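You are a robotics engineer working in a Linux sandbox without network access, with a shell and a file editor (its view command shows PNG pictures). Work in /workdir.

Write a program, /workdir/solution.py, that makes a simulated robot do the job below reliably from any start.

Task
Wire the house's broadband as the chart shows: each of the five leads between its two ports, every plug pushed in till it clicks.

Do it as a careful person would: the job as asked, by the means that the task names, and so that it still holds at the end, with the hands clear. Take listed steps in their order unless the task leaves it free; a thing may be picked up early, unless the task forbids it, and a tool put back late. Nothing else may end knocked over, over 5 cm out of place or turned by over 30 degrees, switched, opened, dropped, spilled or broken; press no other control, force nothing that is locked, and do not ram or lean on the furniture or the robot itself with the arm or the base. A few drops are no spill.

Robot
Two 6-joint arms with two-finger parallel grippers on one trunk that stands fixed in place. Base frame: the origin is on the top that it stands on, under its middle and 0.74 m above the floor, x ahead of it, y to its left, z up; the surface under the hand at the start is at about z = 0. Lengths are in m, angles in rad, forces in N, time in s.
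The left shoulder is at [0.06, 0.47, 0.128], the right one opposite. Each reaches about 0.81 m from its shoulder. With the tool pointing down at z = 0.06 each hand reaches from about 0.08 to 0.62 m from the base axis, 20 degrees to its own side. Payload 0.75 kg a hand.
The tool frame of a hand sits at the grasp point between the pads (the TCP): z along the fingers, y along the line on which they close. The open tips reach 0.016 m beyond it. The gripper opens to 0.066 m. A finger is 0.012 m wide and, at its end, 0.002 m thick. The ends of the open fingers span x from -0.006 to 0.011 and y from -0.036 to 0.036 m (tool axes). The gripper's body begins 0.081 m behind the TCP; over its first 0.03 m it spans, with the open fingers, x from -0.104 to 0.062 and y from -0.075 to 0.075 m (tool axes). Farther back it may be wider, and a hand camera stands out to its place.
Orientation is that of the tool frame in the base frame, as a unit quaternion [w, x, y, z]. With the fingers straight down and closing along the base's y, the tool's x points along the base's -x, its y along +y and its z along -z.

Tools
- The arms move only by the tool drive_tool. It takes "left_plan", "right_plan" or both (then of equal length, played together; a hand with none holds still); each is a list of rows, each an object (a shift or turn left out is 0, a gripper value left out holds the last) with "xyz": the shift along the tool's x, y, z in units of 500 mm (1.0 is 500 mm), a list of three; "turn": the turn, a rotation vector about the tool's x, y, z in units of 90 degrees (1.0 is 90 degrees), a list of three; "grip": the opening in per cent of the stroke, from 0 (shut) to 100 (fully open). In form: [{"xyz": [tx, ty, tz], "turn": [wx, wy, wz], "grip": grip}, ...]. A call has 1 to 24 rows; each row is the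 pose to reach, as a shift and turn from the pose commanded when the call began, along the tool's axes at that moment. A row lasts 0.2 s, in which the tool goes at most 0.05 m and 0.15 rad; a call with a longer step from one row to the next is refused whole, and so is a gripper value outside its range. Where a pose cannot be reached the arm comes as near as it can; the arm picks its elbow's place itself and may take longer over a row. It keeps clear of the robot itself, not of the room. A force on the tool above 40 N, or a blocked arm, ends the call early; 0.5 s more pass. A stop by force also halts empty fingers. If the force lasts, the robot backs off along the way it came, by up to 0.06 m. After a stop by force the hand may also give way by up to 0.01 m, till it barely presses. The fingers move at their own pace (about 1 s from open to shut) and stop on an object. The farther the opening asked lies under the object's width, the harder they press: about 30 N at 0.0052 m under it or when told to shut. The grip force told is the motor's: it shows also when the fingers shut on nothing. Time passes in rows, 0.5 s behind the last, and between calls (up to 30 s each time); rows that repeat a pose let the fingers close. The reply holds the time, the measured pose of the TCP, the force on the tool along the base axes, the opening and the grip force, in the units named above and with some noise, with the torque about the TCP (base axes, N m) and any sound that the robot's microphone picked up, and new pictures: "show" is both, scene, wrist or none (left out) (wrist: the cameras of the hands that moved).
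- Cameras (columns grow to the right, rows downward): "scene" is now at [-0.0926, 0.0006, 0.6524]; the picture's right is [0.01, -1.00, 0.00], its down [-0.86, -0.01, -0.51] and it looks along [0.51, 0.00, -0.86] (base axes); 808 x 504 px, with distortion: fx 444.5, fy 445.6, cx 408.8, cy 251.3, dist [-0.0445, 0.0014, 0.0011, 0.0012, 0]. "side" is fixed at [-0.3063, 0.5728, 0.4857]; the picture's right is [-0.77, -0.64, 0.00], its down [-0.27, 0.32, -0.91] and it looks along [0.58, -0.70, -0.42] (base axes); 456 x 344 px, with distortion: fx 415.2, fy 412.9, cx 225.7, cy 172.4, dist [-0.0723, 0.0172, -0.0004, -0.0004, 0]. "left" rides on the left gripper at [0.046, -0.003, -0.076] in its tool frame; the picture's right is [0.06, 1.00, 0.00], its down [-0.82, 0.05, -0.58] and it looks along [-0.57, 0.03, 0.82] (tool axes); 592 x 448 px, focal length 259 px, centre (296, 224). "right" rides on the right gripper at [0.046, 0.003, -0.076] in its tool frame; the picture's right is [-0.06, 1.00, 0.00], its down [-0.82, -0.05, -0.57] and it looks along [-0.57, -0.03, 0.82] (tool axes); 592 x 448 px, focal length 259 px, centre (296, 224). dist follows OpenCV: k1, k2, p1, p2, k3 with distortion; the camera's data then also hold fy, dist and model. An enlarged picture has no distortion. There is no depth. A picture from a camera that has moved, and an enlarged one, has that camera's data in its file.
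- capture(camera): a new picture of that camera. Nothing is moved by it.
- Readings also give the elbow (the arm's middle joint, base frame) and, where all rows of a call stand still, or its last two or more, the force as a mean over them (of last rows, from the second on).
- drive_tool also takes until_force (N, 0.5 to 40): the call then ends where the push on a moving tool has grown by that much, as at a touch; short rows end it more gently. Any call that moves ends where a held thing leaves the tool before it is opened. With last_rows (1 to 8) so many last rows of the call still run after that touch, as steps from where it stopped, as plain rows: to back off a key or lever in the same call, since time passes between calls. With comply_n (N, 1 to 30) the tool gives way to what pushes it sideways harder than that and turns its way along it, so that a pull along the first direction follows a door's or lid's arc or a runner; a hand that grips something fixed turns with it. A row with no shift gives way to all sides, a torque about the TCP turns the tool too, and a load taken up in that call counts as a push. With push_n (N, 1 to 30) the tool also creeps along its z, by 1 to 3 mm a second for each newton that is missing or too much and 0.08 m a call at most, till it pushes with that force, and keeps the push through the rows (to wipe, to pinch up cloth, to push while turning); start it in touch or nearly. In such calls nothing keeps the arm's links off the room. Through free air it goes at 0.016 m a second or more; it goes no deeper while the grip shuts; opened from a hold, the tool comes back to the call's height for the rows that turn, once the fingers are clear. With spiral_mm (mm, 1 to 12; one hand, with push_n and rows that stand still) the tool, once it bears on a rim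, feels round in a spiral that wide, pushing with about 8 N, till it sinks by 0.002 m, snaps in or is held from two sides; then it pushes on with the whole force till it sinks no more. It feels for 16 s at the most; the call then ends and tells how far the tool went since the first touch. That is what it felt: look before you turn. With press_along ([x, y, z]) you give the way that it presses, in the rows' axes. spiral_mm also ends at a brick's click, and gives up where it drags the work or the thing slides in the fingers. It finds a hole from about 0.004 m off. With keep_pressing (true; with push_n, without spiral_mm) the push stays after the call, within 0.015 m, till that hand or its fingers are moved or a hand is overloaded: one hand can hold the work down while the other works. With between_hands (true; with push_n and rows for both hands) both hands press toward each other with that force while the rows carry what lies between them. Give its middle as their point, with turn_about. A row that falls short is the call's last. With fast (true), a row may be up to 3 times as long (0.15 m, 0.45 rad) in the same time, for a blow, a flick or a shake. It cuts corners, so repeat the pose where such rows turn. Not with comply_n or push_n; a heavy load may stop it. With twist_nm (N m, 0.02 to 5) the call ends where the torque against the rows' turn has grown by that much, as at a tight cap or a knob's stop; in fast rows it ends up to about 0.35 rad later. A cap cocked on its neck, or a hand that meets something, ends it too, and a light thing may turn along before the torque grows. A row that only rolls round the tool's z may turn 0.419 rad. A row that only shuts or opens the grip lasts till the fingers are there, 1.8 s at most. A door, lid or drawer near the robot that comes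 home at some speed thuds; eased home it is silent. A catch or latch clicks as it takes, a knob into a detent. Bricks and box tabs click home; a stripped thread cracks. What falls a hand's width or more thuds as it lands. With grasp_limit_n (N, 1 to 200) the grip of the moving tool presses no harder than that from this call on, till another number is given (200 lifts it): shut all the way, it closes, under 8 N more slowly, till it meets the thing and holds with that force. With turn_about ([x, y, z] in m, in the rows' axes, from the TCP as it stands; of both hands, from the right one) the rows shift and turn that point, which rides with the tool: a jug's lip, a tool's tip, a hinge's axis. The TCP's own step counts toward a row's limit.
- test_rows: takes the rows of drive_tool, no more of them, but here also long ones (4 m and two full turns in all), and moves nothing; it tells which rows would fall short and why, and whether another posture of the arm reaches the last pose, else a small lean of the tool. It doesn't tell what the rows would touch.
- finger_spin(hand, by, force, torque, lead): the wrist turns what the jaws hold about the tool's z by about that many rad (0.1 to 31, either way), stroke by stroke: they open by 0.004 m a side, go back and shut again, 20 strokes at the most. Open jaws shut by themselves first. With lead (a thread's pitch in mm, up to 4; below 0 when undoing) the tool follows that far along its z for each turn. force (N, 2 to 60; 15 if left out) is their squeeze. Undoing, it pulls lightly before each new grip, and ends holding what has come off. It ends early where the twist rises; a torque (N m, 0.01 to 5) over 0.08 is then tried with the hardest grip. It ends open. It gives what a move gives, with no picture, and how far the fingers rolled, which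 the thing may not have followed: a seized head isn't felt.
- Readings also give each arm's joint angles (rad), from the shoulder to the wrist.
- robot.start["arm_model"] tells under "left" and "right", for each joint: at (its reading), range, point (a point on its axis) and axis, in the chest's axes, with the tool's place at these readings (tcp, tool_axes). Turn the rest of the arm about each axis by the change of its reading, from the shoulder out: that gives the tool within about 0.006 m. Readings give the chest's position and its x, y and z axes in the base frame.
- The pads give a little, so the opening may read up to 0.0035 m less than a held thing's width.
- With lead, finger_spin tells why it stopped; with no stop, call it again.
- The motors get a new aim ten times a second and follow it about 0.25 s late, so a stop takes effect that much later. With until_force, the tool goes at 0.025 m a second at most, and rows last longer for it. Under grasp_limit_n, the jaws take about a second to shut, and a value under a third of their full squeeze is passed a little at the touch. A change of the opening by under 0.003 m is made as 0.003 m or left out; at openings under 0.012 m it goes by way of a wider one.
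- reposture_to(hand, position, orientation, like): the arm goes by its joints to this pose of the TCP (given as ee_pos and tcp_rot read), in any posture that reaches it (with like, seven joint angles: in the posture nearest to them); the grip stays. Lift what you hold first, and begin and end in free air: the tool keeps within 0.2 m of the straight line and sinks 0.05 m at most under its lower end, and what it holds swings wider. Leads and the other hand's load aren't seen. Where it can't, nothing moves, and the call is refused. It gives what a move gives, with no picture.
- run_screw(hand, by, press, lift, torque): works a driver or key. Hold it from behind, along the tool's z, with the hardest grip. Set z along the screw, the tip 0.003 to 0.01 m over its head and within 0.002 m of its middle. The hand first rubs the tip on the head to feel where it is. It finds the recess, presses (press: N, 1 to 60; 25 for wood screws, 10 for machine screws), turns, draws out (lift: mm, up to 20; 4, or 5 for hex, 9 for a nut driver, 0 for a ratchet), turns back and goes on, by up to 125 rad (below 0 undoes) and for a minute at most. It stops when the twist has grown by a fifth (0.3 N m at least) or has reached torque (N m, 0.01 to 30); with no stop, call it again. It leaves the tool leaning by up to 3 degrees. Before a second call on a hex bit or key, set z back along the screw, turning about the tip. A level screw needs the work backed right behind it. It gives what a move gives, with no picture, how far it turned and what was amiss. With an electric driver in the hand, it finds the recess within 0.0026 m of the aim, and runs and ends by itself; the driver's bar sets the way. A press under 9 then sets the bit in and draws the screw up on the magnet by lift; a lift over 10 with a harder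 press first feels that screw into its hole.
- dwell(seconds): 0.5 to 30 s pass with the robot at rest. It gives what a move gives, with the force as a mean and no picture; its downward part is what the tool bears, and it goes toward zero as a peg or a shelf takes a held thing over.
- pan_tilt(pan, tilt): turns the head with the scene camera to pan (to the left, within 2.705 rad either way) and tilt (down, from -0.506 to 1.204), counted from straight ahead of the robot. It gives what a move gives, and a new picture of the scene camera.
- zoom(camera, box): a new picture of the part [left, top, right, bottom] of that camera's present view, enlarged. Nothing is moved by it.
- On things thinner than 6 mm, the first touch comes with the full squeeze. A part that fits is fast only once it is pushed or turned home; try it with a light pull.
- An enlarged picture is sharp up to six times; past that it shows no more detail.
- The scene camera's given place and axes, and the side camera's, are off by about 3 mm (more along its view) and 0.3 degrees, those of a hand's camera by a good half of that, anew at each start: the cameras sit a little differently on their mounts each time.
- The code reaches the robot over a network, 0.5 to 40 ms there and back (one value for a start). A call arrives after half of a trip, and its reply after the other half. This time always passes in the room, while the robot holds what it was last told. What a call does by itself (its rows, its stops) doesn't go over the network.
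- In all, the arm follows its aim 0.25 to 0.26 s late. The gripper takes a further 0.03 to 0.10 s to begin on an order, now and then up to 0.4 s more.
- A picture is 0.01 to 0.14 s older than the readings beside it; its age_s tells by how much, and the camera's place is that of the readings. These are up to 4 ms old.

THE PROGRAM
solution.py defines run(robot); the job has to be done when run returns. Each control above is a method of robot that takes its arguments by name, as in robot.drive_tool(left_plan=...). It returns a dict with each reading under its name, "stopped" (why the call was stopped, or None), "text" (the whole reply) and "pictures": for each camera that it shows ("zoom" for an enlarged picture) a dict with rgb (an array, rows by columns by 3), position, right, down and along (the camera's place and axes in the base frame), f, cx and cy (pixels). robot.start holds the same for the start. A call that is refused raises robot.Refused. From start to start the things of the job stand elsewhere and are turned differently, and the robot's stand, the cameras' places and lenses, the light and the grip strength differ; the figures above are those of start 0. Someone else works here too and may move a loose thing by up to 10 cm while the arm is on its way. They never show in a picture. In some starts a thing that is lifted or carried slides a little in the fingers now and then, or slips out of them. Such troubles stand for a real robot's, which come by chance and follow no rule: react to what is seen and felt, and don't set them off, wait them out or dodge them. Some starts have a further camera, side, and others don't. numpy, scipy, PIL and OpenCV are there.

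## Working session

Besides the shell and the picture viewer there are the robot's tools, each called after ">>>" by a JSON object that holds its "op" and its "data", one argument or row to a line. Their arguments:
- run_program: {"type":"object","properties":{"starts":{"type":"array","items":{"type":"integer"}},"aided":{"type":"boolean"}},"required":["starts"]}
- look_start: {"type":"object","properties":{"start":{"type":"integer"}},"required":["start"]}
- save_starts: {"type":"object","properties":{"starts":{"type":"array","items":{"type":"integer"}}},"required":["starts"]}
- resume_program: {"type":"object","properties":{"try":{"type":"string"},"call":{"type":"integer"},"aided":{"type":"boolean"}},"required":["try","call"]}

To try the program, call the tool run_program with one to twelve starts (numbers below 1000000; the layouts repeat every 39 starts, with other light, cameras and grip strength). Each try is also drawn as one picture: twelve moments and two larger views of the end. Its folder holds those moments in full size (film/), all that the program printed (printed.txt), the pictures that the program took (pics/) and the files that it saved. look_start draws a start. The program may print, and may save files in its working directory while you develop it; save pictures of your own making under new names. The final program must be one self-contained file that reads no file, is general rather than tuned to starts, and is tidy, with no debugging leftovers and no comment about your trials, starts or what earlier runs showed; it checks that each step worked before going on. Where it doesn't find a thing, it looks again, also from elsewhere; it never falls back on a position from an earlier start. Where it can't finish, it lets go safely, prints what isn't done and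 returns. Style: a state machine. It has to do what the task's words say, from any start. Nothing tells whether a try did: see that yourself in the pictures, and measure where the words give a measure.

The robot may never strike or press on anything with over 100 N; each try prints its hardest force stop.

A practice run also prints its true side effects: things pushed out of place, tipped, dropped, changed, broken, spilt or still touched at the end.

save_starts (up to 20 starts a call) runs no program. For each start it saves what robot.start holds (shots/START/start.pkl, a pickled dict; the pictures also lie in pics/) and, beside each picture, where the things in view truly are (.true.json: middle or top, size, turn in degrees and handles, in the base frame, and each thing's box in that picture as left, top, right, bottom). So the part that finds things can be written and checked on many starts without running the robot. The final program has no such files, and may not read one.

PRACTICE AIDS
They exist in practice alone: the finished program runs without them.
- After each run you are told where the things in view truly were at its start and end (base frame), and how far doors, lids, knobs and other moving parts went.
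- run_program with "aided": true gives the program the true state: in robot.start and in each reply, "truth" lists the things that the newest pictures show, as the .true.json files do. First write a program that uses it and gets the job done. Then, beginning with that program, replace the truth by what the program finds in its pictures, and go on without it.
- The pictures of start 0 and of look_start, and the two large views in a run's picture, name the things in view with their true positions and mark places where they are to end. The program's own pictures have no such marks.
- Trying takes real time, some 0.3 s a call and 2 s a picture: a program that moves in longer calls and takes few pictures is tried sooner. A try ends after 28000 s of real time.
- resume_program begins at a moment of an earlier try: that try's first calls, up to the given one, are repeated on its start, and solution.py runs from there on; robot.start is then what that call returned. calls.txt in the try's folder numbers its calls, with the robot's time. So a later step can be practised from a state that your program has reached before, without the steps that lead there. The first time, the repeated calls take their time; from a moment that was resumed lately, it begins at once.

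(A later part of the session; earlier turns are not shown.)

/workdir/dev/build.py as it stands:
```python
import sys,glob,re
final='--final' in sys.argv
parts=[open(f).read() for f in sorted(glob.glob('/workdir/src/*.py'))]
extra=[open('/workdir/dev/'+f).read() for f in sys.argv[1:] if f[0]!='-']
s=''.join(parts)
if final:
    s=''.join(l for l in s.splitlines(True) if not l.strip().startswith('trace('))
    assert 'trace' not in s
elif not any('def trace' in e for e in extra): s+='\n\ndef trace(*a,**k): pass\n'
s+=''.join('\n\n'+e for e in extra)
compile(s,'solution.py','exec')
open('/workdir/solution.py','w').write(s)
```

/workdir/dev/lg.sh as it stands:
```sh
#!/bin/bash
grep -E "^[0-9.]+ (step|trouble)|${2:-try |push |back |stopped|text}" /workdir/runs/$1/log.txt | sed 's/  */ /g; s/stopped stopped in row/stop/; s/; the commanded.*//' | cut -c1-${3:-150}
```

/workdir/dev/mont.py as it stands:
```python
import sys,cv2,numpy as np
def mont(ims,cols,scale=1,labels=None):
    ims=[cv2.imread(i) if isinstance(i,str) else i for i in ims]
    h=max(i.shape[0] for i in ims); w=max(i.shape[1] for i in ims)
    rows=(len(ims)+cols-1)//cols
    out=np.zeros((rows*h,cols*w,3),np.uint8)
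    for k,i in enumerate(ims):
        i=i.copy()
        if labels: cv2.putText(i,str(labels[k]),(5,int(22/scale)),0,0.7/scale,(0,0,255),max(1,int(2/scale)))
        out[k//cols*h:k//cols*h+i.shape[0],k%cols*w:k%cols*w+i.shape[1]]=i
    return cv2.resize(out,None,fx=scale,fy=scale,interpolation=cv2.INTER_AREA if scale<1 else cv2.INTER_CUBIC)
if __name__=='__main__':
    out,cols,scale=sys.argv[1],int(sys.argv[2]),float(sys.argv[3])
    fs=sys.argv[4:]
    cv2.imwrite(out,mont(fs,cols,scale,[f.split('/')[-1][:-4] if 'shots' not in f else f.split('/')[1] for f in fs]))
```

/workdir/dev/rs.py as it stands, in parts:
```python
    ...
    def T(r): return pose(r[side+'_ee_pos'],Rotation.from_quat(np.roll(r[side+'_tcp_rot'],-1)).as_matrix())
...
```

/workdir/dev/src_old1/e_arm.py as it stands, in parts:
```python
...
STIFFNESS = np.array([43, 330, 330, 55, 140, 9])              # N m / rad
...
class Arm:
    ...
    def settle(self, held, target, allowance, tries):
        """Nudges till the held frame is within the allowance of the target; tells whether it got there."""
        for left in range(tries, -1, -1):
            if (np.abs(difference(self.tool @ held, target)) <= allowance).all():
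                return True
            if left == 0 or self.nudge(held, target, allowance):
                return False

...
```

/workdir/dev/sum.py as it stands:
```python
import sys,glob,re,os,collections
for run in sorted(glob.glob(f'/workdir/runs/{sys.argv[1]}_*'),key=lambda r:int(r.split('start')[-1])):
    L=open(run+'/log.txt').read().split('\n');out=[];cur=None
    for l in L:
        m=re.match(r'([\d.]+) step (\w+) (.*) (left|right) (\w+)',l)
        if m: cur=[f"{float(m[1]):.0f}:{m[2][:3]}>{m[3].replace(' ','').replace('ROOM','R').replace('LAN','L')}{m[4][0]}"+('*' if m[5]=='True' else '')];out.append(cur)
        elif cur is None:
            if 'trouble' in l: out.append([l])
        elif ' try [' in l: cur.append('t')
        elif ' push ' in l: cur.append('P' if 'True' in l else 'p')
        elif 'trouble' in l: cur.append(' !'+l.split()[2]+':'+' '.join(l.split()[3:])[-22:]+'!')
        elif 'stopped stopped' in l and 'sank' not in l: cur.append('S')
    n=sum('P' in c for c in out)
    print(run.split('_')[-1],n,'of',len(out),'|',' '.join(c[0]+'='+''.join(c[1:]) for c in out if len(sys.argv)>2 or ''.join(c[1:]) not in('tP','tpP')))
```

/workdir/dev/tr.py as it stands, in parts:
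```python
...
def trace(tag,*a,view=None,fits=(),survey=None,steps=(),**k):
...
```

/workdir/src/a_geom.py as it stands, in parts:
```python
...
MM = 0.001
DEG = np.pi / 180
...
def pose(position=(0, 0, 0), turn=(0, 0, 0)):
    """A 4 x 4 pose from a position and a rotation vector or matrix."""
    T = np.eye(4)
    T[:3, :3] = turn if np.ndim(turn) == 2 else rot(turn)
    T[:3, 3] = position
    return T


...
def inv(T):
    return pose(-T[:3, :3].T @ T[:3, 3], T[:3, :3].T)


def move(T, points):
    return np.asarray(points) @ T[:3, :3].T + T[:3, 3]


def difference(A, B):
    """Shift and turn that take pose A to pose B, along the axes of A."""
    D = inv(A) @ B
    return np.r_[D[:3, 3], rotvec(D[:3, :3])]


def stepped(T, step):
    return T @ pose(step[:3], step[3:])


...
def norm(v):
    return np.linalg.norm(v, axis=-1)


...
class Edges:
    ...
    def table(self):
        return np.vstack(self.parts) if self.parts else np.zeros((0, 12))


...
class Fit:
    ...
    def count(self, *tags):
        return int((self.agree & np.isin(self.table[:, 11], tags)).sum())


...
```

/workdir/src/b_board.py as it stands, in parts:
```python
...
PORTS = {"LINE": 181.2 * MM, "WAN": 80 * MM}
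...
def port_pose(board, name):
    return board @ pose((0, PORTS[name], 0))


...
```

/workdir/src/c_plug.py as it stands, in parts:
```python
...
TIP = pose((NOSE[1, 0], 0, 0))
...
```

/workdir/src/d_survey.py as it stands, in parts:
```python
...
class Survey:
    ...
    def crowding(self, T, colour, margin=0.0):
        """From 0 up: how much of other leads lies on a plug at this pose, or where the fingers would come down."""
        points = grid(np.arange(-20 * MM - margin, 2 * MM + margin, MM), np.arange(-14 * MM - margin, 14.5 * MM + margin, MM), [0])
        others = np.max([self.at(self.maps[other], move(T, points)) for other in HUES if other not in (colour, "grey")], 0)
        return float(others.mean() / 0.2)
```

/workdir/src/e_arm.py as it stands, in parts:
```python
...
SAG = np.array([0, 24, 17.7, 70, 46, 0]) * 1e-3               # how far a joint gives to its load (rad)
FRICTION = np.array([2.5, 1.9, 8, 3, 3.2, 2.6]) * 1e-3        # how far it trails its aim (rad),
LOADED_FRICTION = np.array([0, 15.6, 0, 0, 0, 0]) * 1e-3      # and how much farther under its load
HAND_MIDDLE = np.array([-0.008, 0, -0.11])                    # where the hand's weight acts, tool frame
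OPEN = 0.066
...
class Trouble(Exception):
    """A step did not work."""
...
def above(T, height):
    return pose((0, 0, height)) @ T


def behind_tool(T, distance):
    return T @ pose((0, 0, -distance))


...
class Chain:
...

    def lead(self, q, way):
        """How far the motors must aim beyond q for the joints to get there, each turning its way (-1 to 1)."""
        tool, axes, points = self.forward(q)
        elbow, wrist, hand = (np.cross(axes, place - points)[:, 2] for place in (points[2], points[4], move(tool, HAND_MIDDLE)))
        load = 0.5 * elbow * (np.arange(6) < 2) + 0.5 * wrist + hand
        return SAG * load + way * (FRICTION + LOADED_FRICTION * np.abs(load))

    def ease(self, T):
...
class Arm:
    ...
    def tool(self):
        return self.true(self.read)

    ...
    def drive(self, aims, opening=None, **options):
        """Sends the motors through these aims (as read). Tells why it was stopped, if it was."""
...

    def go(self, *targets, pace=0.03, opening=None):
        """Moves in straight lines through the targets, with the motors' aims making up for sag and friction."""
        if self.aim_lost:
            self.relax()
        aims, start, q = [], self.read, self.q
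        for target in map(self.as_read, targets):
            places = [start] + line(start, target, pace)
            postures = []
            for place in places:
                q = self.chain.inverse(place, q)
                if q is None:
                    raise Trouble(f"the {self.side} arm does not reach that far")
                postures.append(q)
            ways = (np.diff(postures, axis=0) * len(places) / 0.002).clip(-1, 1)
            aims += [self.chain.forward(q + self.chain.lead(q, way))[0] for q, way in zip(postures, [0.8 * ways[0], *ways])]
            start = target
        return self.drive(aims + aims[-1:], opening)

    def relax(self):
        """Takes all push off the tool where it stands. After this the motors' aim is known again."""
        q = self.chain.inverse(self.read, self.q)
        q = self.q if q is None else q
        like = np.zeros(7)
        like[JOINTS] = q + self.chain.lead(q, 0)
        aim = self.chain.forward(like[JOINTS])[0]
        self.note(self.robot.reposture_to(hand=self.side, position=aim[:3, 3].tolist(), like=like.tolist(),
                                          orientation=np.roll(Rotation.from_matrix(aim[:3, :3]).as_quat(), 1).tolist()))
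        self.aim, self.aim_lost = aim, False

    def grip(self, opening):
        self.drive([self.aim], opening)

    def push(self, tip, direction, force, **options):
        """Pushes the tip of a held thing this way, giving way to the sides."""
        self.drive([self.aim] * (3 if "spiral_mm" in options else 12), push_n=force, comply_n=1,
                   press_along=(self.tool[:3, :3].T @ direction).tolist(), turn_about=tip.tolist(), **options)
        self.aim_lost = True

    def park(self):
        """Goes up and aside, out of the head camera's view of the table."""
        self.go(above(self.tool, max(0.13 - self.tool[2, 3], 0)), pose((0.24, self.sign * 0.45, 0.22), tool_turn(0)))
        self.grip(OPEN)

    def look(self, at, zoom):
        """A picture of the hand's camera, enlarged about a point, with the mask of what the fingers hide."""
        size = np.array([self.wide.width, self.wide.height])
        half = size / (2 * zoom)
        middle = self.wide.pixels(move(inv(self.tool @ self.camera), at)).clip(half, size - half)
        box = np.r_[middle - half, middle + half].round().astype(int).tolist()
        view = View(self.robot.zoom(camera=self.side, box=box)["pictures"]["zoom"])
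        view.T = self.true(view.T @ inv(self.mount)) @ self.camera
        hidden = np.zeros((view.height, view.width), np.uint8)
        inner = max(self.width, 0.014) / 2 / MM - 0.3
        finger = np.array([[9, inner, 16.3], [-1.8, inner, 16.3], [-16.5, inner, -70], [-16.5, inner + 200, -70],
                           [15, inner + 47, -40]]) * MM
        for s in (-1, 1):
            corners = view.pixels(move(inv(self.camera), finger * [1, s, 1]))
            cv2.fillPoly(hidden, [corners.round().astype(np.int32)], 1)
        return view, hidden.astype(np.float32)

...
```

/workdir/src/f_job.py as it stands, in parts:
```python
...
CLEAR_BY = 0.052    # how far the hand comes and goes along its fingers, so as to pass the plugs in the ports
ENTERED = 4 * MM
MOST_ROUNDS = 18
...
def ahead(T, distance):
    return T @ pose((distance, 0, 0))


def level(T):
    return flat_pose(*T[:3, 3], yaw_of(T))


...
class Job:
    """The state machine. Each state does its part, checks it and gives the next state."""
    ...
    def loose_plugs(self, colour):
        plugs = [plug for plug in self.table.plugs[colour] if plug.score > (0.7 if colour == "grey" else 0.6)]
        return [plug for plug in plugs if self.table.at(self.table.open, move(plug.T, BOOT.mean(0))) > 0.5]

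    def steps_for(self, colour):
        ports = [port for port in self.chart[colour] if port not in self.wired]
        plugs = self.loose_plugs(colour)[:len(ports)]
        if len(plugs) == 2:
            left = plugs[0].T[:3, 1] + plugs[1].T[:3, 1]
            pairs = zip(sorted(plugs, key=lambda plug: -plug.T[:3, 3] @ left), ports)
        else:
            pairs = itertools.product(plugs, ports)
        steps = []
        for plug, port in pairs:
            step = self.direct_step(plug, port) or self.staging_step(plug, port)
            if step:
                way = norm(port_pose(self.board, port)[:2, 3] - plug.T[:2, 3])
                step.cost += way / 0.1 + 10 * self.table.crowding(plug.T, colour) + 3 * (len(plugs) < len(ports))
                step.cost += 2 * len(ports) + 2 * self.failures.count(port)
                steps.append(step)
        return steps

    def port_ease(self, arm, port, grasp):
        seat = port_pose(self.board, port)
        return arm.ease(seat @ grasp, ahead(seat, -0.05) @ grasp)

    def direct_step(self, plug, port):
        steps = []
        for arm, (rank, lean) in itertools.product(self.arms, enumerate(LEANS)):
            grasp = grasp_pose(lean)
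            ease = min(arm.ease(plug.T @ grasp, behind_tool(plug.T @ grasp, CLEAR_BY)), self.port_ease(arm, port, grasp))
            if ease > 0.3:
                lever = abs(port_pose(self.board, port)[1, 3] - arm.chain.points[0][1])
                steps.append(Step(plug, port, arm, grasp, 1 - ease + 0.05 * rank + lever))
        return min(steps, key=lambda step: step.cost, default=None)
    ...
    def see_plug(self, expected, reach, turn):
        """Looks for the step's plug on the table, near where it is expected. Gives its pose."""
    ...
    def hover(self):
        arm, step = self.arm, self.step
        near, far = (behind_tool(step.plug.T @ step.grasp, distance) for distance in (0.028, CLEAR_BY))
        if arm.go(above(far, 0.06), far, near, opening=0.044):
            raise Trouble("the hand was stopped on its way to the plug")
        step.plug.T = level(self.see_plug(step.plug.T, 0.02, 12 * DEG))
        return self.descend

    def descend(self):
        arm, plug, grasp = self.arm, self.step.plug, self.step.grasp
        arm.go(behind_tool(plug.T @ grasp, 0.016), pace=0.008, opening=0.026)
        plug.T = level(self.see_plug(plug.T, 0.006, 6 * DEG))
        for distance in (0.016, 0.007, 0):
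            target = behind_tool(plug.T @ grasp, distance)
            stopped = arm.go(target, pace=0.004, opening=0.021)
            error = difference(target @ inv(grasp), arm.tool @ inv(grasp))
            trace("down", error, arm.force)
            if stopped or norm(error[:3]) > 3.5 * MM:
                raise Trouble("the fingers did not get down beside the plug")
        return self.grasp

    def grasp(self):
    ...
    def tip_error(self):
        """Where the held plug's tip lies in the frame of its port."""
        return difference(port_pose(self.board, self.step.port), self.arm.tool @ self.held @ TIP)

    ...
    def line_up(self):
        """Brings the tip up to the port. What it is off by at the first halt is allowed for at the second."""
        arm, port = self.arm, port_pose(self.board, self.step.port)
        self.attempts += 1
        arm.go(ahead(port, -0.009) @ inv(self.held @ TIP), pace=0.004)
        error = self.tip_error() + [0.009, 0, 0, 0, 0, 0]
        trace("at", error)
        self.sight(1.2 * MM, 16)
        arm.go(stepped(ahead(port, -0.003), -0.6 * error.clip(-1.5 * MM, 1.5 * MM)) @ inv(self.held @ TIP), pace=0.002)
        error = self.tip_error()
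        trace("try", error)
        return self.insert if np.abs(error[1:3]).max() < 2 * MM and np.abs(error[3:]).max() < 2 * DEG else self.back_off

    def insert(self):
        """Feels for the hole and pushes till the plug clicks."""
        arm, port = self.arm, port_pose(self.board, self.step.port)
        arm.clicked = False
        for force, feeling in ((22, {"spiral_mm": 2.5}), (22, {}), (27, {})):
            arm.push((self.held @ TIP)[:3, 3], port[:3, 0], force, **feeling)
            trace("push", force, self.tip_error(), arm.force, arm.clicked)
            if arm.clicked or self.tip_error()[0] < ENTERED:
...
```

View /workdir/dev/v/m.png

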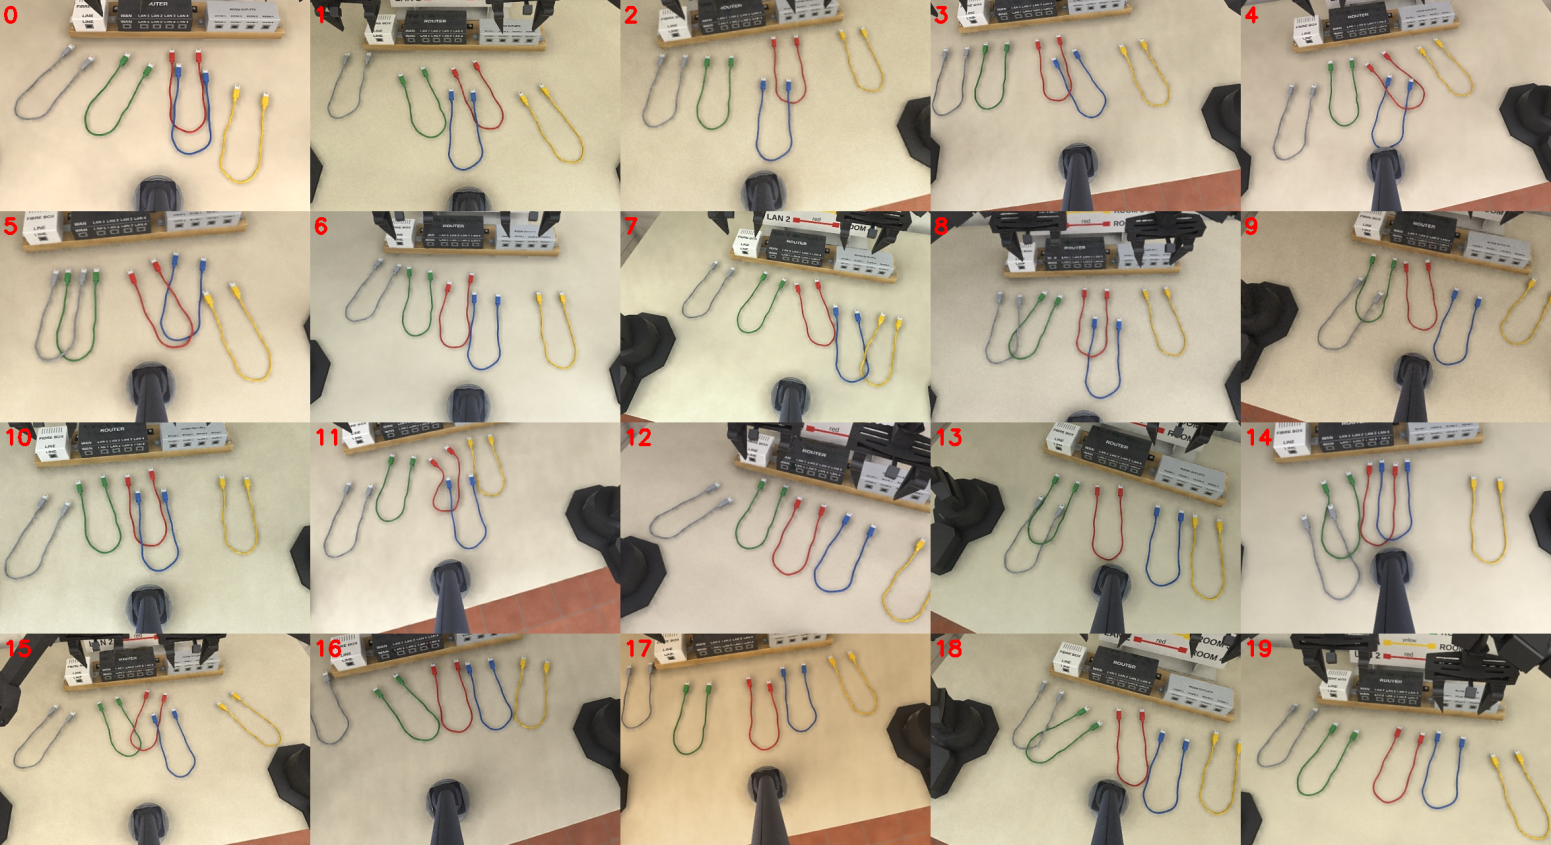

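```bash
cd /workdir && cat > dev/sv.py <<'E'
import sys,glob,cv2,re
sys.path.insert(0,'/workdir/dev')
from mont import mont
run=sys.argv[1];L=open(f'/workdir/runs/{run}/log.txt').read().split('\n')
ims=[];labs=[]
for i,l in enumerate(L):
    if re.match(r'\s+[\d.]+ survey',l):
        n=l.split()[-1];m=re.match(r'[\d.]+ step (\w+) (.*) (left|right) (\w+)',L[i+1])
        ims.append(cv2.imread(f'/workdir/runs/{run}/{n}_survey.jpg')[20:,110:-40]);labs.append(f"{len(labs)} {float(l.split()[0]):.0f}s "+(f"{m[1]}>{m[2]} {m[3][0]} {m[4][0]}" if m else ''))
sel=eval(sys.argv[2]) if len(sys.argv)>2 else range(len(ims))
sel=[k for k in sel if -len(ims)<=k<len(ims)]
cols=int(sys.argv[3]) if len(sys.argv)>3 else 3
cv2.imwrite('/workdir/dev/v/m.png',mont([ims[k] for k in sel],cols,min(1,1560/cols/ims[0].shape[1]),[labs[k] for k in sel]))
E
python3 dev/sv.py 035_start2 "[1,2,4,6,7,8,9,10,11,12,13,17]"
```

```text
(no output)
```

View /workdir/dev/v/m.png

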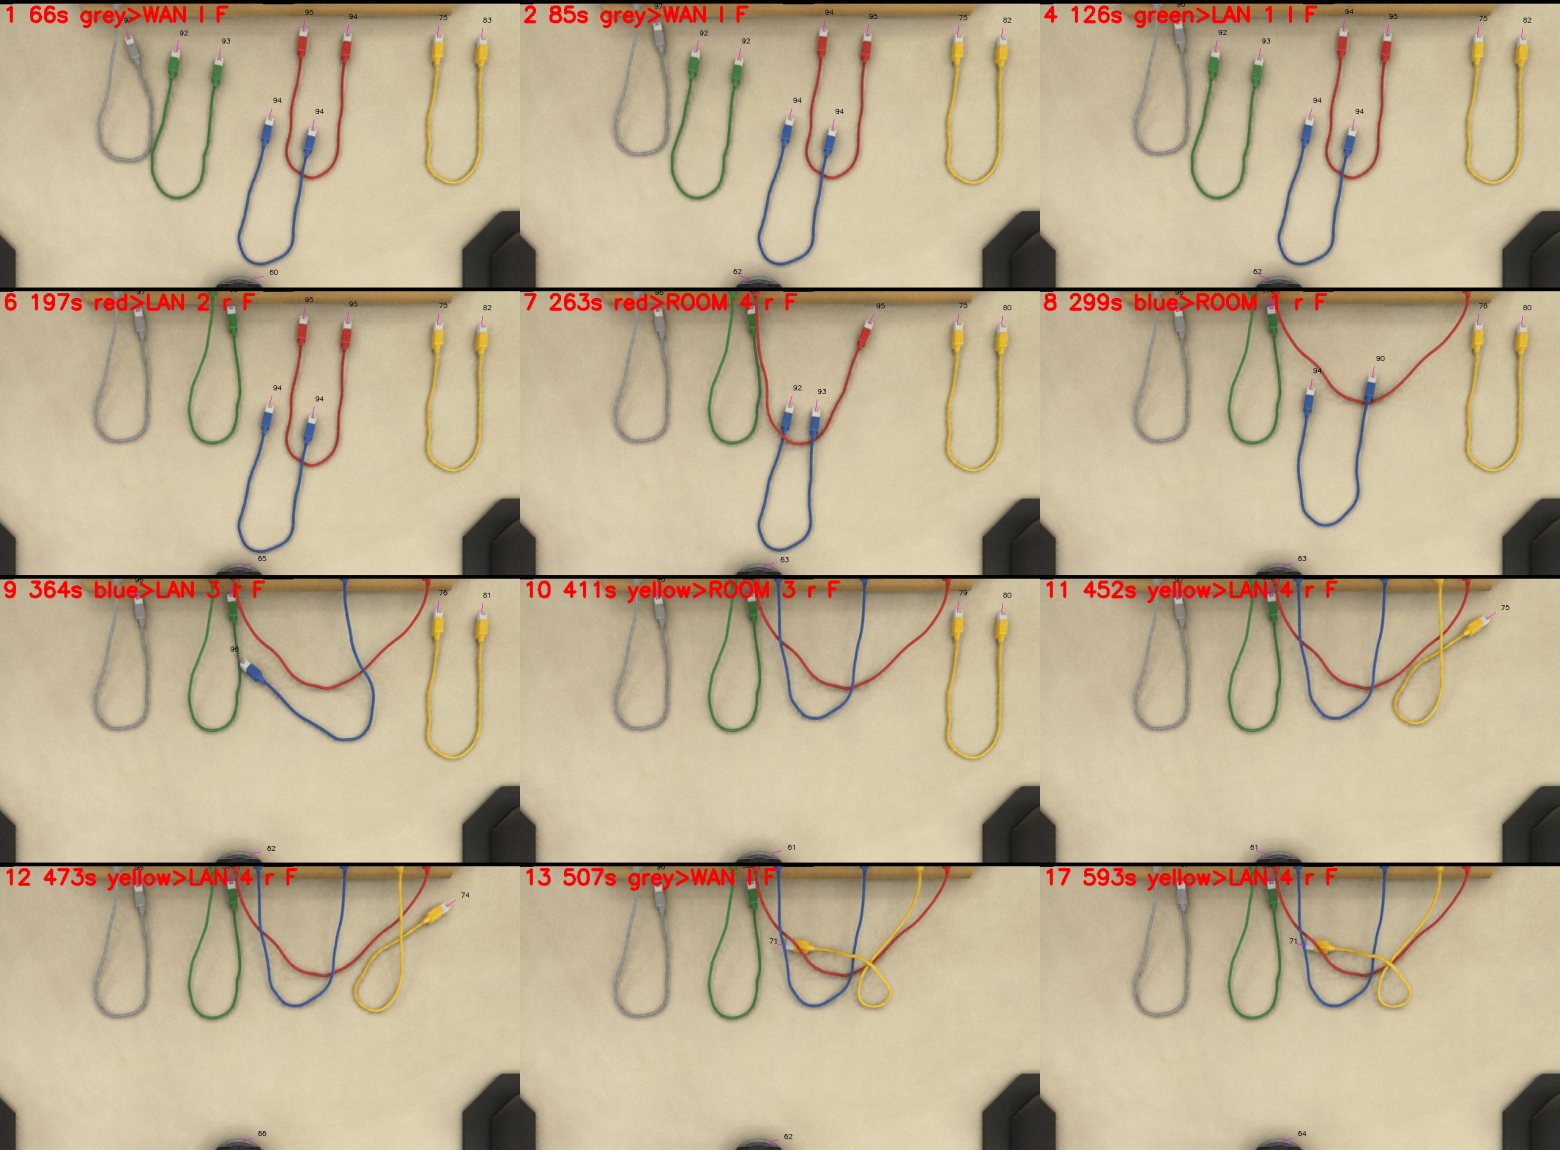

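```bash
cd /workdir && cp -r src dev/src_old2 && python3 - <<'E'
import re
def sub(f,a,b,n=1):
    s=open(f).read();assert s.count(a)>=1,(f,a);assert n!=1 or s.count(a)==1,(f,a,s.count(a));open(f,'w').write(s.replace(a,b))
e='src/e_arm.py';j='src/f_job.py'
sub(e,'''HAND_MIDDLE =''','''STIFFNESS = np.array([60, 300, 350, 75, 140, 10])             # N m per rad
HAND_MIDDLE =''')
sub(e,'''    def lead(self, q, way):
        """How far the motors must aim beyond q for the joints to get there, each turning its way (-1 to 1)."""
''','''    def lead(self, q, way, push=None):
        """How far the motors must aim beyond q for the joints to get there, each turning its way (-1 to 1).
        push is a point in the tool's frame and the force that it is to press with."""
''')
sub(e,'''        return SAG * load + way * (FRICTION + LOADED_FRICTION * np.abs(load))
''','''        torque = 0 if push is None else np.cross(axes, move(tool, push[0]) - points) @ push[1]
        return SAG * load + way * (FRICTION + LOADED_FRICTION * np.abs(load)) + torque / STIFFNESS
''')
sub(e,'def go(self, *targets, pace=0.03, opening=None):','def go(self, *targets, pace=0.03, opening=None, push=None):')
sub(e,'self.chain.lead(q, way))[0] for q, way','self.chain.lead(q, way, push))[0] for q, way')
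sub(e,'''    def relax(self):''','''    def settle(self, target, tolerance, **options):
        """Goes to a pose; where something holds the tool off it, aims a little beyond. Gives what it is still off by."""
        beyond = np.zeros(3)
        for _ in range(3):
            if self.go(pose(beyond) @ target, **options):
                raise Trouble(f"the {self.side} hand was stopped")
            error = (self.tool - target)[:3, 3]
            if norm(error) < tolerance:
                break
            beyond = (beyond - 0.8 * error).clip(-7 * MM, 7 * MM)
        return error

    def relax(self):''')
sub(e,'''    def push(self, tip, direction, force, **options):
        """Pushes the tip of a held thing this way, giving way to the sides."""
        self.drive([self.aim] * (3 if "spiral_mm" in options else 12), push_n=force, comply_n=1,
                   press_along=(self.tool[:3, :3].T @ direction).tolist(), turn_about=tip.tolist(), **options)
''','''    def push(self, tip, direction, force):
        """Pushes the tip of a held thing this way, giving way to the sides."""
        self.drive([self.aim] * 12, push_n=force, comply_n=1,
                   press_along=(self.tool[:3, :3].T @ direction).tolist(), turn_about=tip.tolist())
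''')
sub(e,'''        self.grip(OPEN)
''','''        self.grip(OPEN)
        self.aim_lost = True  # the other arm's calls may set this one's aim anew
''')
sub(e,'inner = max(self.width, 0.014) / 2 / MM - 0.3','inner = self.width / 2 / MM + 0.2')
sub(j,'''            if step:
                way = norm(port_pose(self.board, port)[:2, 3] - plug.T[:2, 3])
                step.cost += way / 0.1 + 10 * self.table.crowding(plug.T, colour) + 3 * (len(plugs) < len(ports))
                step.cost += 2 * len(ports) + 2 * self.failures.count(port)
                steps.append(step)
        return steps
''','''            if step:
                step.cost += 10 * self.table.crowding(plug.T, colour) + 2 * self.failures.count(port)
                if len(ports) == 2:
                    outward = 1 if port == ports[0] else -1
                    opening = outward * (PORTS[port] - move(inv(self.board), plug.T[:3, 3])[1])
                    step.cost += 8 + 3 * (len(plugs) < 2) - np.clip(opening, -0.1, 0.06) / 0.02 + 3 * self.covers(colour)
                steps.append(step)
        return steps

    def covers(self, colour):
        """About how many loose plugs of other leads this one would lie on, once it is wired."""
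        left, right = (PORTS[port] for port in self.chart[colour])
        half, along = (left - right) / 2, np.linspace(-1, 1, 101)
        depth = 0.034 + (0.215 - 0.42 * half) * (1 - np.abs(along) ** (0.24 / half))
        loop = move(self.board, np.c_[-depth, right + half * (1 + along), 0 * along])[:, :2]
        lying = np.clip(depth / 0.12, 0, 1) ** 2
        return sum((lying * np.exp(-(norm(loop - move(plug.T, [-0.008, 0, 0])[:2]) / 0.028) ** 2)).max()
                   for other in self.chart if other != colour for plug in self.loose_plugs(other)[:2])
''')
sub(j,'''        near, far = (behind_tool(step.plug.T @ step.grasp, distance) for distance in (0.028, CLEAR_BY))
        if arm.go(above(far, 0.06), far, near, opening=0.044):
''','''        far = behind_tool(step.plug.T @ step.grasp, 0.072)
        if arm.go(above(far, 0.05), far, opening=0.044):
''')
sub(j,'''        arm, plug, grasp = self.arm, self.step.plug, self.step.grasp
        arm.go(behind_tool(plug.T @ grasp, 0.016), pace=0.008, opening=0.026)
        plug.T = level(self.see_plug(plug.T, 0.006, 6 * DEG))
        for distance in (0.016, 0.007, 0):
            target = behind_tool(plug.T @ grasp, distance)
            stopped = arm.go(target, pace=0.004, opening=0.021)
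            error = difference(target @ inv(grasp), arm.tool @ inv(grasp))
            trace("down", error, arm.force)
            if stopped or norm(error[:3]) > 3.5 * MM:
                raise Trouble("the fingers did not get down beside the plug")
        return self.grasp
''','''        """The fingers go down shut, so that no cord above the plug gets between them, and open just over it."""
        arm, plug, grasp = self.arm, self.step.plug, self.step.grasp
        arm.go(behind_tool(plug.T @ grasp, 0.072), opening=0.002)
        arm.settle(behind_tool(plug.T @ grasp, 0.02), 4 * MM, pace=0.012)
        arm.grip(0.026)
        plug.T = level(self.see_plug(plug.T, 0.008, 9 * DEG))
        for distance, tolerance in ((0.015, 1.6 * MM), (0, 2.2 * MM)):
            error = arm.settle(behind_tool(plug.T @ grasp, distance), tolerance, pace=0.004, opening=0.021) @ plug.T[:3, :3]
            trace("down", np.r_[error, 0, 0, 0], arm.force)
            if (np.abs(error) > [4 * MM, 3 * MM, 4.5 * MM]).any():
                raise Trouble("the fingers did not get down beside the plug")
        return self.grasp
''')
sub(j,'''        return self.insert if np.abs(error[1:3]).max() < 2 * MM and np.abs(error[3:]).max() < 2 * DEG else self.back_off

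    def insert(self):
        """Feels for the hole and pushes till the plug clicks."""
        arm, port = self.arm, port_pose(self.board, self.step.port)
        arm.clicked = False
        for force, feeling in ((22, {"spiral_mm": 2.5}), (22, {}), (27, {})):
            arm.push((self.held @ TIP)[:3, 3], port[:3, 0], force, **feeling)
''','''        self.beyond = -0.6 * (first + error + [0.003, 0, 0, 0, 0, 0]).clip(-2.5 * MM, 2.5 * MM) * [0, 1, 1, 1, 1, 1]
        return self.enter if np.abs(error[1:3]).max() < 2 * MM and np.abs(error[3:]).max() < 2 * DEG else self.back_off

    def enter(self):
        """Slides the tip into the port, with a light push once it is there."""
        arm, port, tip = self.arm, port_pose(self.board, self.step.port), self.held @ TIP
        arm.clicked = False
        for force in (0, 2, 4.5, 7):
            depth = max(self.tip_error()[0] + 2.5 * MM, 1.5 * MM)
            arm.go(stepped(ahead(port, depth), self.beyond) @ inv(tip), pace=0.0015, push=(tip[:3, 3], force * port[:3, 0]))
            trace("in", force, self.tip_error(), arm.force)
            if self.tip_error()[0] > ENTERED:
                return self.insert
        return self.back_off

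    def insert(self):
        """Pushes till the plug clicks."""
        arm, port = self.arm, port_pose(self.board, self.step.port)
        arm.relax()
        for force in (18, 23, 27):
            arm.push((self.held @ TIP)[:3, 3], port[:3, 0], force)
''')
sub(j,'''        error = self.tip_error() + [0.009, 0, 0, 0, 0, 0]
        trace("at", error)
''','''        first = (self.tip_error() + [0.009, 0, 0, 0, 0, 0]).clip(-1.5 * MM, 1.5 * MM)
        trace("at", first)
''')
sub(j,'-0.6 * error.clip(-1.5 * MM, 1.5 * MM))','-0.6 * first)')
sub(j,'ENTERED = 4 * MM','ENTERED = 4.5 * MM')
sub('dev/sum.py',"elif ' push ' in l:","elif re.search(r' in [\\d.]+ \\[',l): cur.append('i')\n        elif ' push ' in l:")
sub('dev/sum.py',"''.join(c[1:]) not in('tP','tpP')","not re.fullmatch('ti+p?P',''.join(c[1:]))")
E
python3 dev/build.py tr.py
```

```text
(no output)
```

>>> {"op": "run_program", "data": {
  "starts": [1,2]
}}

```text
start 1: the program ran to its end; ended at 696 s after 450 calls; force stops 11, the hardest at 42 N; side effects: none; picture: runs/038_start1/film.png
truly, at the start (base frame, m): grey lead middle [0.323, 0.365, 0.003]; grey plug middle [0.447, 0.401, 0.006], turned -90.0 degrees; grey plug middle [0.447, 0.329, 0.006], turned -90.0 degrees; blue lead middle [0.186, 0.013, 0.004]; blue plug middle [0.312, 0.052, 0.006], turned -85.0 degrees; blue plug middle [0.308, -0.012, 0.007], turned -86.0 degrees; green lead middle [0.265, 0.123, 0.003]; green plug middle [0.366, 0.205, 0.006], turned -67.0 degrees; green plug middle [0.393, 0.138, 0.006], turned -67.0 degrees; yellow lead middle [0.201, -0.24, 0.003]; yellow plug middle [0.3, -0.157, 0.006], turned -66.0 degrees; yellow plug middle [0.329, -0.222, 0.006], turned -66.0 degrees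; red lead middle [0.292, -0.036, 0.003]; red plug middle [0.393, 0.045, 0.006], turned -67.0 degrees; red plug middle [0.421, -0.022, 0.006], turned -67.0 degrees; wiring chart middle [0.696, 0.065, 0.173], turned -90.0 degrees
truly, at the end (base frame, m): grey lead middle [0.354, 0.233, 0.028]; grey plug middle [0.474, 0.285, 0.054], turned -91.0 degrees; grey plug middle [0.474, 0.184, 0.054], turned -90.0 degrees; blue lead middle [0.371, -0.032, 0.023]; blue plug middle [0.474, 0.069, 0.053], turned -88.0 degrees; blue plug middle [0.474, -0.062, 0.054], turned -89.0 degrees; green lead middle [0.365, 0.017, 0.031]; green plug middle [0.474, 0.138, 0.054], turned -90.0 degrees; green plug middle [0.474, -0.104, 0.054], turned -90.0 degrees; yellow lead middle [0.359, -0.053, 0.029]; yellow plug middle [0.474, 0.036, 0.054], turned -91.0 degrees; yellow plug middle [0.474, -0.146, 0.054], turned -90.0 degrees; red lead middle [0.362, -0.06, 0.017]; red plug middle [0.452, 0.095, 0.006], turned -48.0 degrees; red plug middle [0.474, -0.188, 0.054], turned -91.0 degrees
back_off: the plug does not sit in the fingers as it should
hover: the red plug is not where it was seen
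descend: the red plug is not where it was seen
descend: the left hand was stopped
descend: the left hand was stopped
descend: the left hand was stopped
descend: the left hand was stopped
descend: the left hand was stopped
descend: the fingers did not get down beside the plug
survey: too many tries
Not done: the red lead is not in LAN 2.

start 2: the program ran to its end; ended at 477 s after 314 calls; force stops 0; side effects: none; picture: runs/038_start2/film.png
truly, at the start (base frame, m): grey lead middle [0.308, 0.237, 0.003]; grey plug middle [0.437, 0.244, 0.006], turned -103.0 degrees; grey plug middle [0.421, 0.174, 0.006], turned -103.0 degrees; blue lead middle [0.162, -0.052, 0.003]; blue plug middle [0.292, -0.046, 0.006], turned -103.0 degrees; blue plug middle [0.274, -0.116, 0.007], turned -103.0 degrees; green lead middle [0.274, 0.093, 0.003]; green plug middle [0.403, 0.106, 0.006], turned -100.0 degrees; green plug middle [0.39, 0.035, 0.006], turned -101.0 degrees; yellow lead middle [0.299, -0.355, 0.003]; yellow plug middle [0.425, -0.326, 0.006], turned -93.0 degrees; yellow plug middle [0.421, -0.397, 0.006], turned -93.0 degrees; red lead middle [0.308, -0.126, 0.003]; red plug middle [0.436, -0.104, 0.006], turned -96.0 degrees; red plug middle [0.428, -0.176, 0.006], turned -96.0 degrees; wiring chart middle [0.698, -0.05, 0.173], turned -90.0 degrees
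truly, at the end (base frame, m): grey lead middle [0.354, 0.134, 0.029]; grey plug middle [0.474, 0.185, 0.054], turned -90.0 degrees; grey plug middle [0.474, 0.084, 0.054], turned -90.0 degrees; blue lead middle [0.356, -0.095, 0.027]; blue plug middle [0.474, -0.03, 0.054], turned -90.0 degrees; blue plug middle [0.475, -0.162, 0.054], turned -90.0 degrees; green lead middle [0.365, -0.083, 0.033]; green plug middle [0.474, 0.038, 0.054], turned -89.0 degrees; green plug middle [0.475, -0.204, 0.054], turned -90.0 degrees; yellow lead middle [0.358, -0.153, 0.03]; yellow plug middle [0.475, -0.064, 0.054], turned -90.0 degrees; yellow plug middle [0.475, -0.246, 0.054], turned -90.0 degrees; red lead middle [0.377, -0.142, 0.028]; red plug middle [0.474, 0.004, 0.054], turned -89.0 degrees; red plug middle [0.474, -0.288, 0.054], turned -90.0 degrees
```

```bash
cd /workdir && python3 dev/sum.py 038 1; dev/lg.sh 038_start1 "try | in [0-9]|push |back |stopped" 120 | head -48; python3 dev/sv.py 038_start1 "range(12)"
```

```text
start1 9 of 18 | 31:blu>R1r=tiiiP 78:blu>L3l=tiiiP 124:red>R4r=tiiiP 168:yel>L4r=tiiiSpSpSpS !back_off:e fingers as it should!S 224:red>L2l= !hover: not where it was seen! 242:gre>R2r=tiiiP 289:gre>L1l=tiiiP 334:gre>WANl=tiiiP 375:gre>LINEl=tiiiP 417:red>L2l= !descend: not where it was seen! 442:red>L2l=S !descend: left hand was stopped! 468:red>L2l=S !descend: left hand was stopped! 496:red>L2l=S !descend: left hand was stopped! 521:yel>L4l=tiiiipSP 568:yel>R3r=tiiiP 614:red>L2l=S !descend: left hand was stopped! 644:red>L2l=S !descend: left hand was stopped! 669:red>L2l= !descend:t down beside the plug! !survey:too many tries!
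start2 10 of 10 | 32:gre>WANl=tiiiP 76:gre>LINEl=tiiiP 119:red>R4r=tiiiP 161:red>L2r=tiiiP 205:blu>R1r=tiiiP 248:blu>L3r=tiiiP 295:gre>R2r=tiiiiP 344:gre>L1l=tiiiiP 390:yel>L4r=tiiP 434:yel>R3r=tiiiP
30.8 step blue ROOM 1 right False 
 60.9 try [-2.9 -0.4 -0.6 0.1 0.1 -0.1] 
 62.4 in 0 [1.3 -0.5 -0.5 0.1 -0.0 -0.1] [-3.6 -4.8 0.4] 
 63.7 in 2 [3.9 -0.2 0.5 0.2 -0.1 0.1] [-7.5 -5.5 1.1] 
 65.1 in 4.5 [6.6 -0.2 0.5 -0.2 -0.0 -0.0] [-7.7 -5. 0. ] 
 68.8 push 18 [13.8 0.2 -0.2 -0.1 1.9 0.7] [-20.9 -9.3 6.2] True 
78.3 step blue LAN 3 left False 
 106.0 try [-3.4 -0.3 0.4 -0.1 -0.1 0.1] 
 107.8 in 0 [0.8 0.1 0.1 0.1 0.2 -0.3] [-3.5 5.6 0.1] 
 109.1 in 2 [2.4 -0.3 -0.2 0.0 0.0 -0.3] [-4.7 4.5 -0.2] 
 110.4 in 4.5 [5.3 -0.3 -0.2 0.1 0.2 -0.6] [-7. 4.3 -1.2] 
 114.1 push 18 [13.3 -1.9 -0.8 0.2 1.9 -1.0] [-23.1 12.9 -0.9] True 
123.6 step red ROOM 4 right False 
 151.2 try [-3.1 0.2 0.3 0.3 0.1 -0.2] 
 152.9 in 0 [0.6 -0.5 -0.0 -0.0 0.2 0.1] [-3.6 -2.2 0.4] 
 154.2 in 2 [4.1 -0.3 -0.1 -0.1 -0.0 -0.2] [-6.2 -2.5 -0.4] 
 155.6 in 4.5 [5.8 -0.5 -0.3 0.1 -0.2 0.0] [-7.9 -1.8 0.1] 
 159.3 push 18 [14.8 0.1 -0.8 -0.1 1.7 0.9] [-29.1 -11.2 3.1] True 
168.2 step yellow LAN 4 right False 
 195.4 try [-3.3 0.1 -0.8 -0.0 -0.1 -0.1] 
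 197.1 in 0 [1.1 0.6 0.1 0.1 -0.1 0.1] [-4. -9. 0.2] 
 198.5 in 2 [3.2 -0.2 0.3 -0.0 -0.1 -0.1] [-7. -9. 0.] 
 199.8 in 4.5 [4.9 -0.1 0.4 0.0 0.2 0.2] [-10.7 -8.8 0.3] 
 203.2 stop 11 (right hand): the force on the tool passed its limit at 40 N (the readings are from after the stop)
 203.2 push 18 [9.4 0.5 -0.6 -0.8 2.3 0.3] [4.4 7.3 3.2] False 
 205.6 stop 10 (right hand): the force on the tool passed its limit at 40 N (the readings are from after the stop)
 205.6 push 23 [10.6 0.8 -2.1 -0.9 4.7 1.4] [2.3 6.9 4.7] False 
 207.1 stop 5 (right hand): the force on the tool passed its limit at 40 N (the readings are from after the stop)
 207.1 push 27 [11.3 0.5 -3.1 -1.3 6.3 0.5] [3.4 6.6 2.7] False 
 209.6 stop 7 (right hand): the force on the tool passed its limit at 40 N (the readings are from after the stop)
 209.6 back [10.8 -0.5 -2.6 -0.2 5.3 1.2] 
209.6 trouble back_off the plug does not sit in the fingers as it should 
 211.7 stop 4 (right hand): the force on the tool passed its limit at 42 N (the readings are from after the stop)
224.3 step red LAN 2 left False 
232.4 trouble hover the red plug is not where it was seen 
242.1 step green ROOM 2 right False 
 271.2 try [-3.1 -1.0 0.1 0.0 -0.1 -0.1] 
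 273.0 in 0 [1.2 0.3 0.5 0.0 -0.1 -0.1] [-2.5 -4.5 0.5] 
 274.3 in 2 [3.8 -0.2 0.5 0.2 -0.1 -0.1] [-4.6 -3.3 0.4] 
 275.6 in 4.5 [7.1 -0.1 0.5 -0.1 -0.1 -0.1] [-7.9 -3.2 -0.5] 
 279.3 push 18 [14.4 0.6 0.2 -1.0 1.6 1.2] [-26.7 -14.7 0.1] True 
288.6 step green LAN 1 left False 
 316.1 try [-3.0 -0.3 0.1 -0.2 -0.1 -0.1] 
 317.8 in 0 [1.7 -0.6 0.1 -0.1 0.1 0.0] [-4.6 4.3 -0.3] 
 319.1 in 2 [3.3 -0.2 0.1 0.2 0.3 -0.0] [-6.1 3.7 0.4] 
 320.5 in 4.5 [6.2 0.1 0.0 -0.0 0.1 -0.3] [-7.8 2.9 0.5] 
 324.2 push 18 [13.3 -1.7 -0.4 -0.2 2.1 -1.1] [-20. 6.9 0.9] True 
333.5 step grey WAN left False 
```

View /workdir/dev/v/m.png

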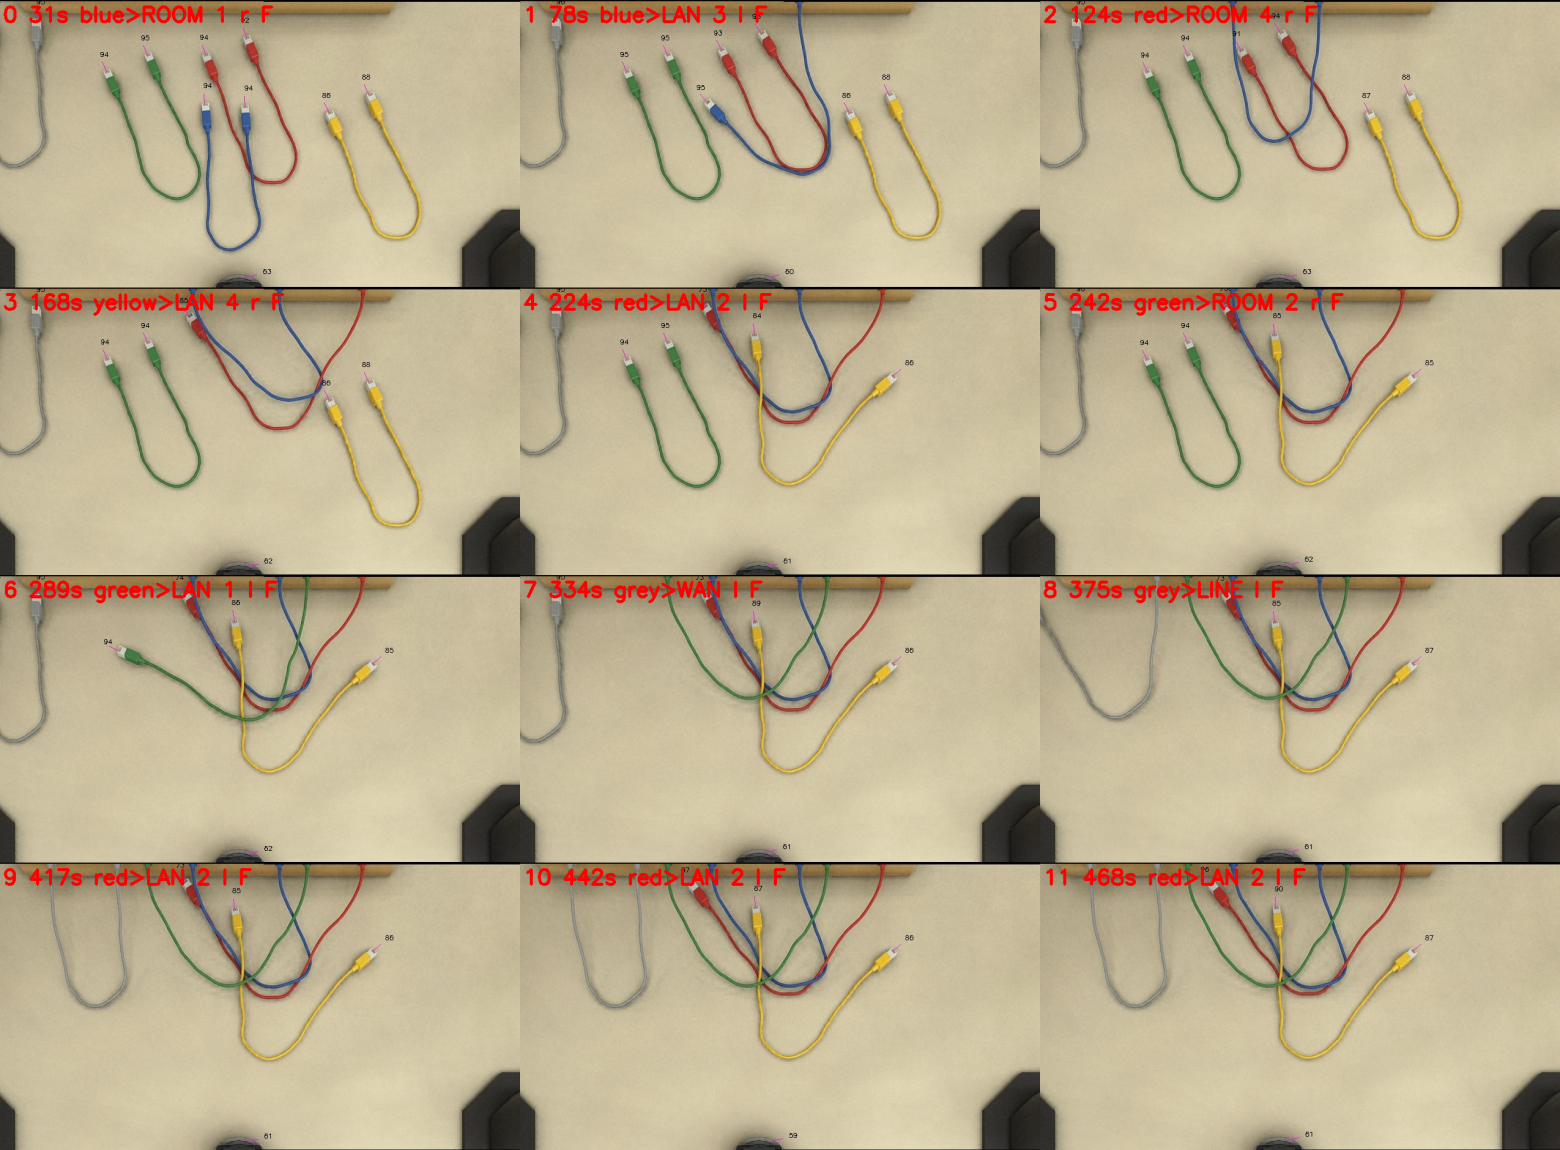

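```bash
cd /workdir && cat > dev/sub.py <<'E'
def sub(f,a,b):
    f={'a':'a_geom','b':'b_board','c':'c_plug','s':'d_survey','e':'e_arm','j':'f_job','p':'f_plan','g':'g_job'}.get(f,f)
    f=f if '/' in f else f'/workdir/src/{f}.py'
    s=open(f).read();assert s.count(a)==1,(f,a,s.count(a));open(f,'w').write(s.replace(a,b))
E
cat > dev/own.py <<'E'
MOST_ROUNDS=5
def insert(self):
    arm, port, tip = self.arm, port_pose(self.board, self.step.port), self.held @ TIP
    for force in (9, 12, 15, 18, 21, 24, 27):
        stopped = arm.go(pose(port[:3, 0] * 2 * MM) @ arm.tool, pace=0.001, push=(tip[:3, 3], force * port[:3, 0]))
        trace("push", force, self.tip_error(), arm.force, arm.clicked)
        if arm.clicked or stopped:
            break
    arm.relax()
    trace("relaxed", self.tip_error(), arm.force)
    if not arm.clicked:
        return self.back_off
    self.wired.add(self.step.port)
    return self.let_go
Job.insert=insert
E
python3 dev/build.py tr.py own.py
```

```text
(no output)
```

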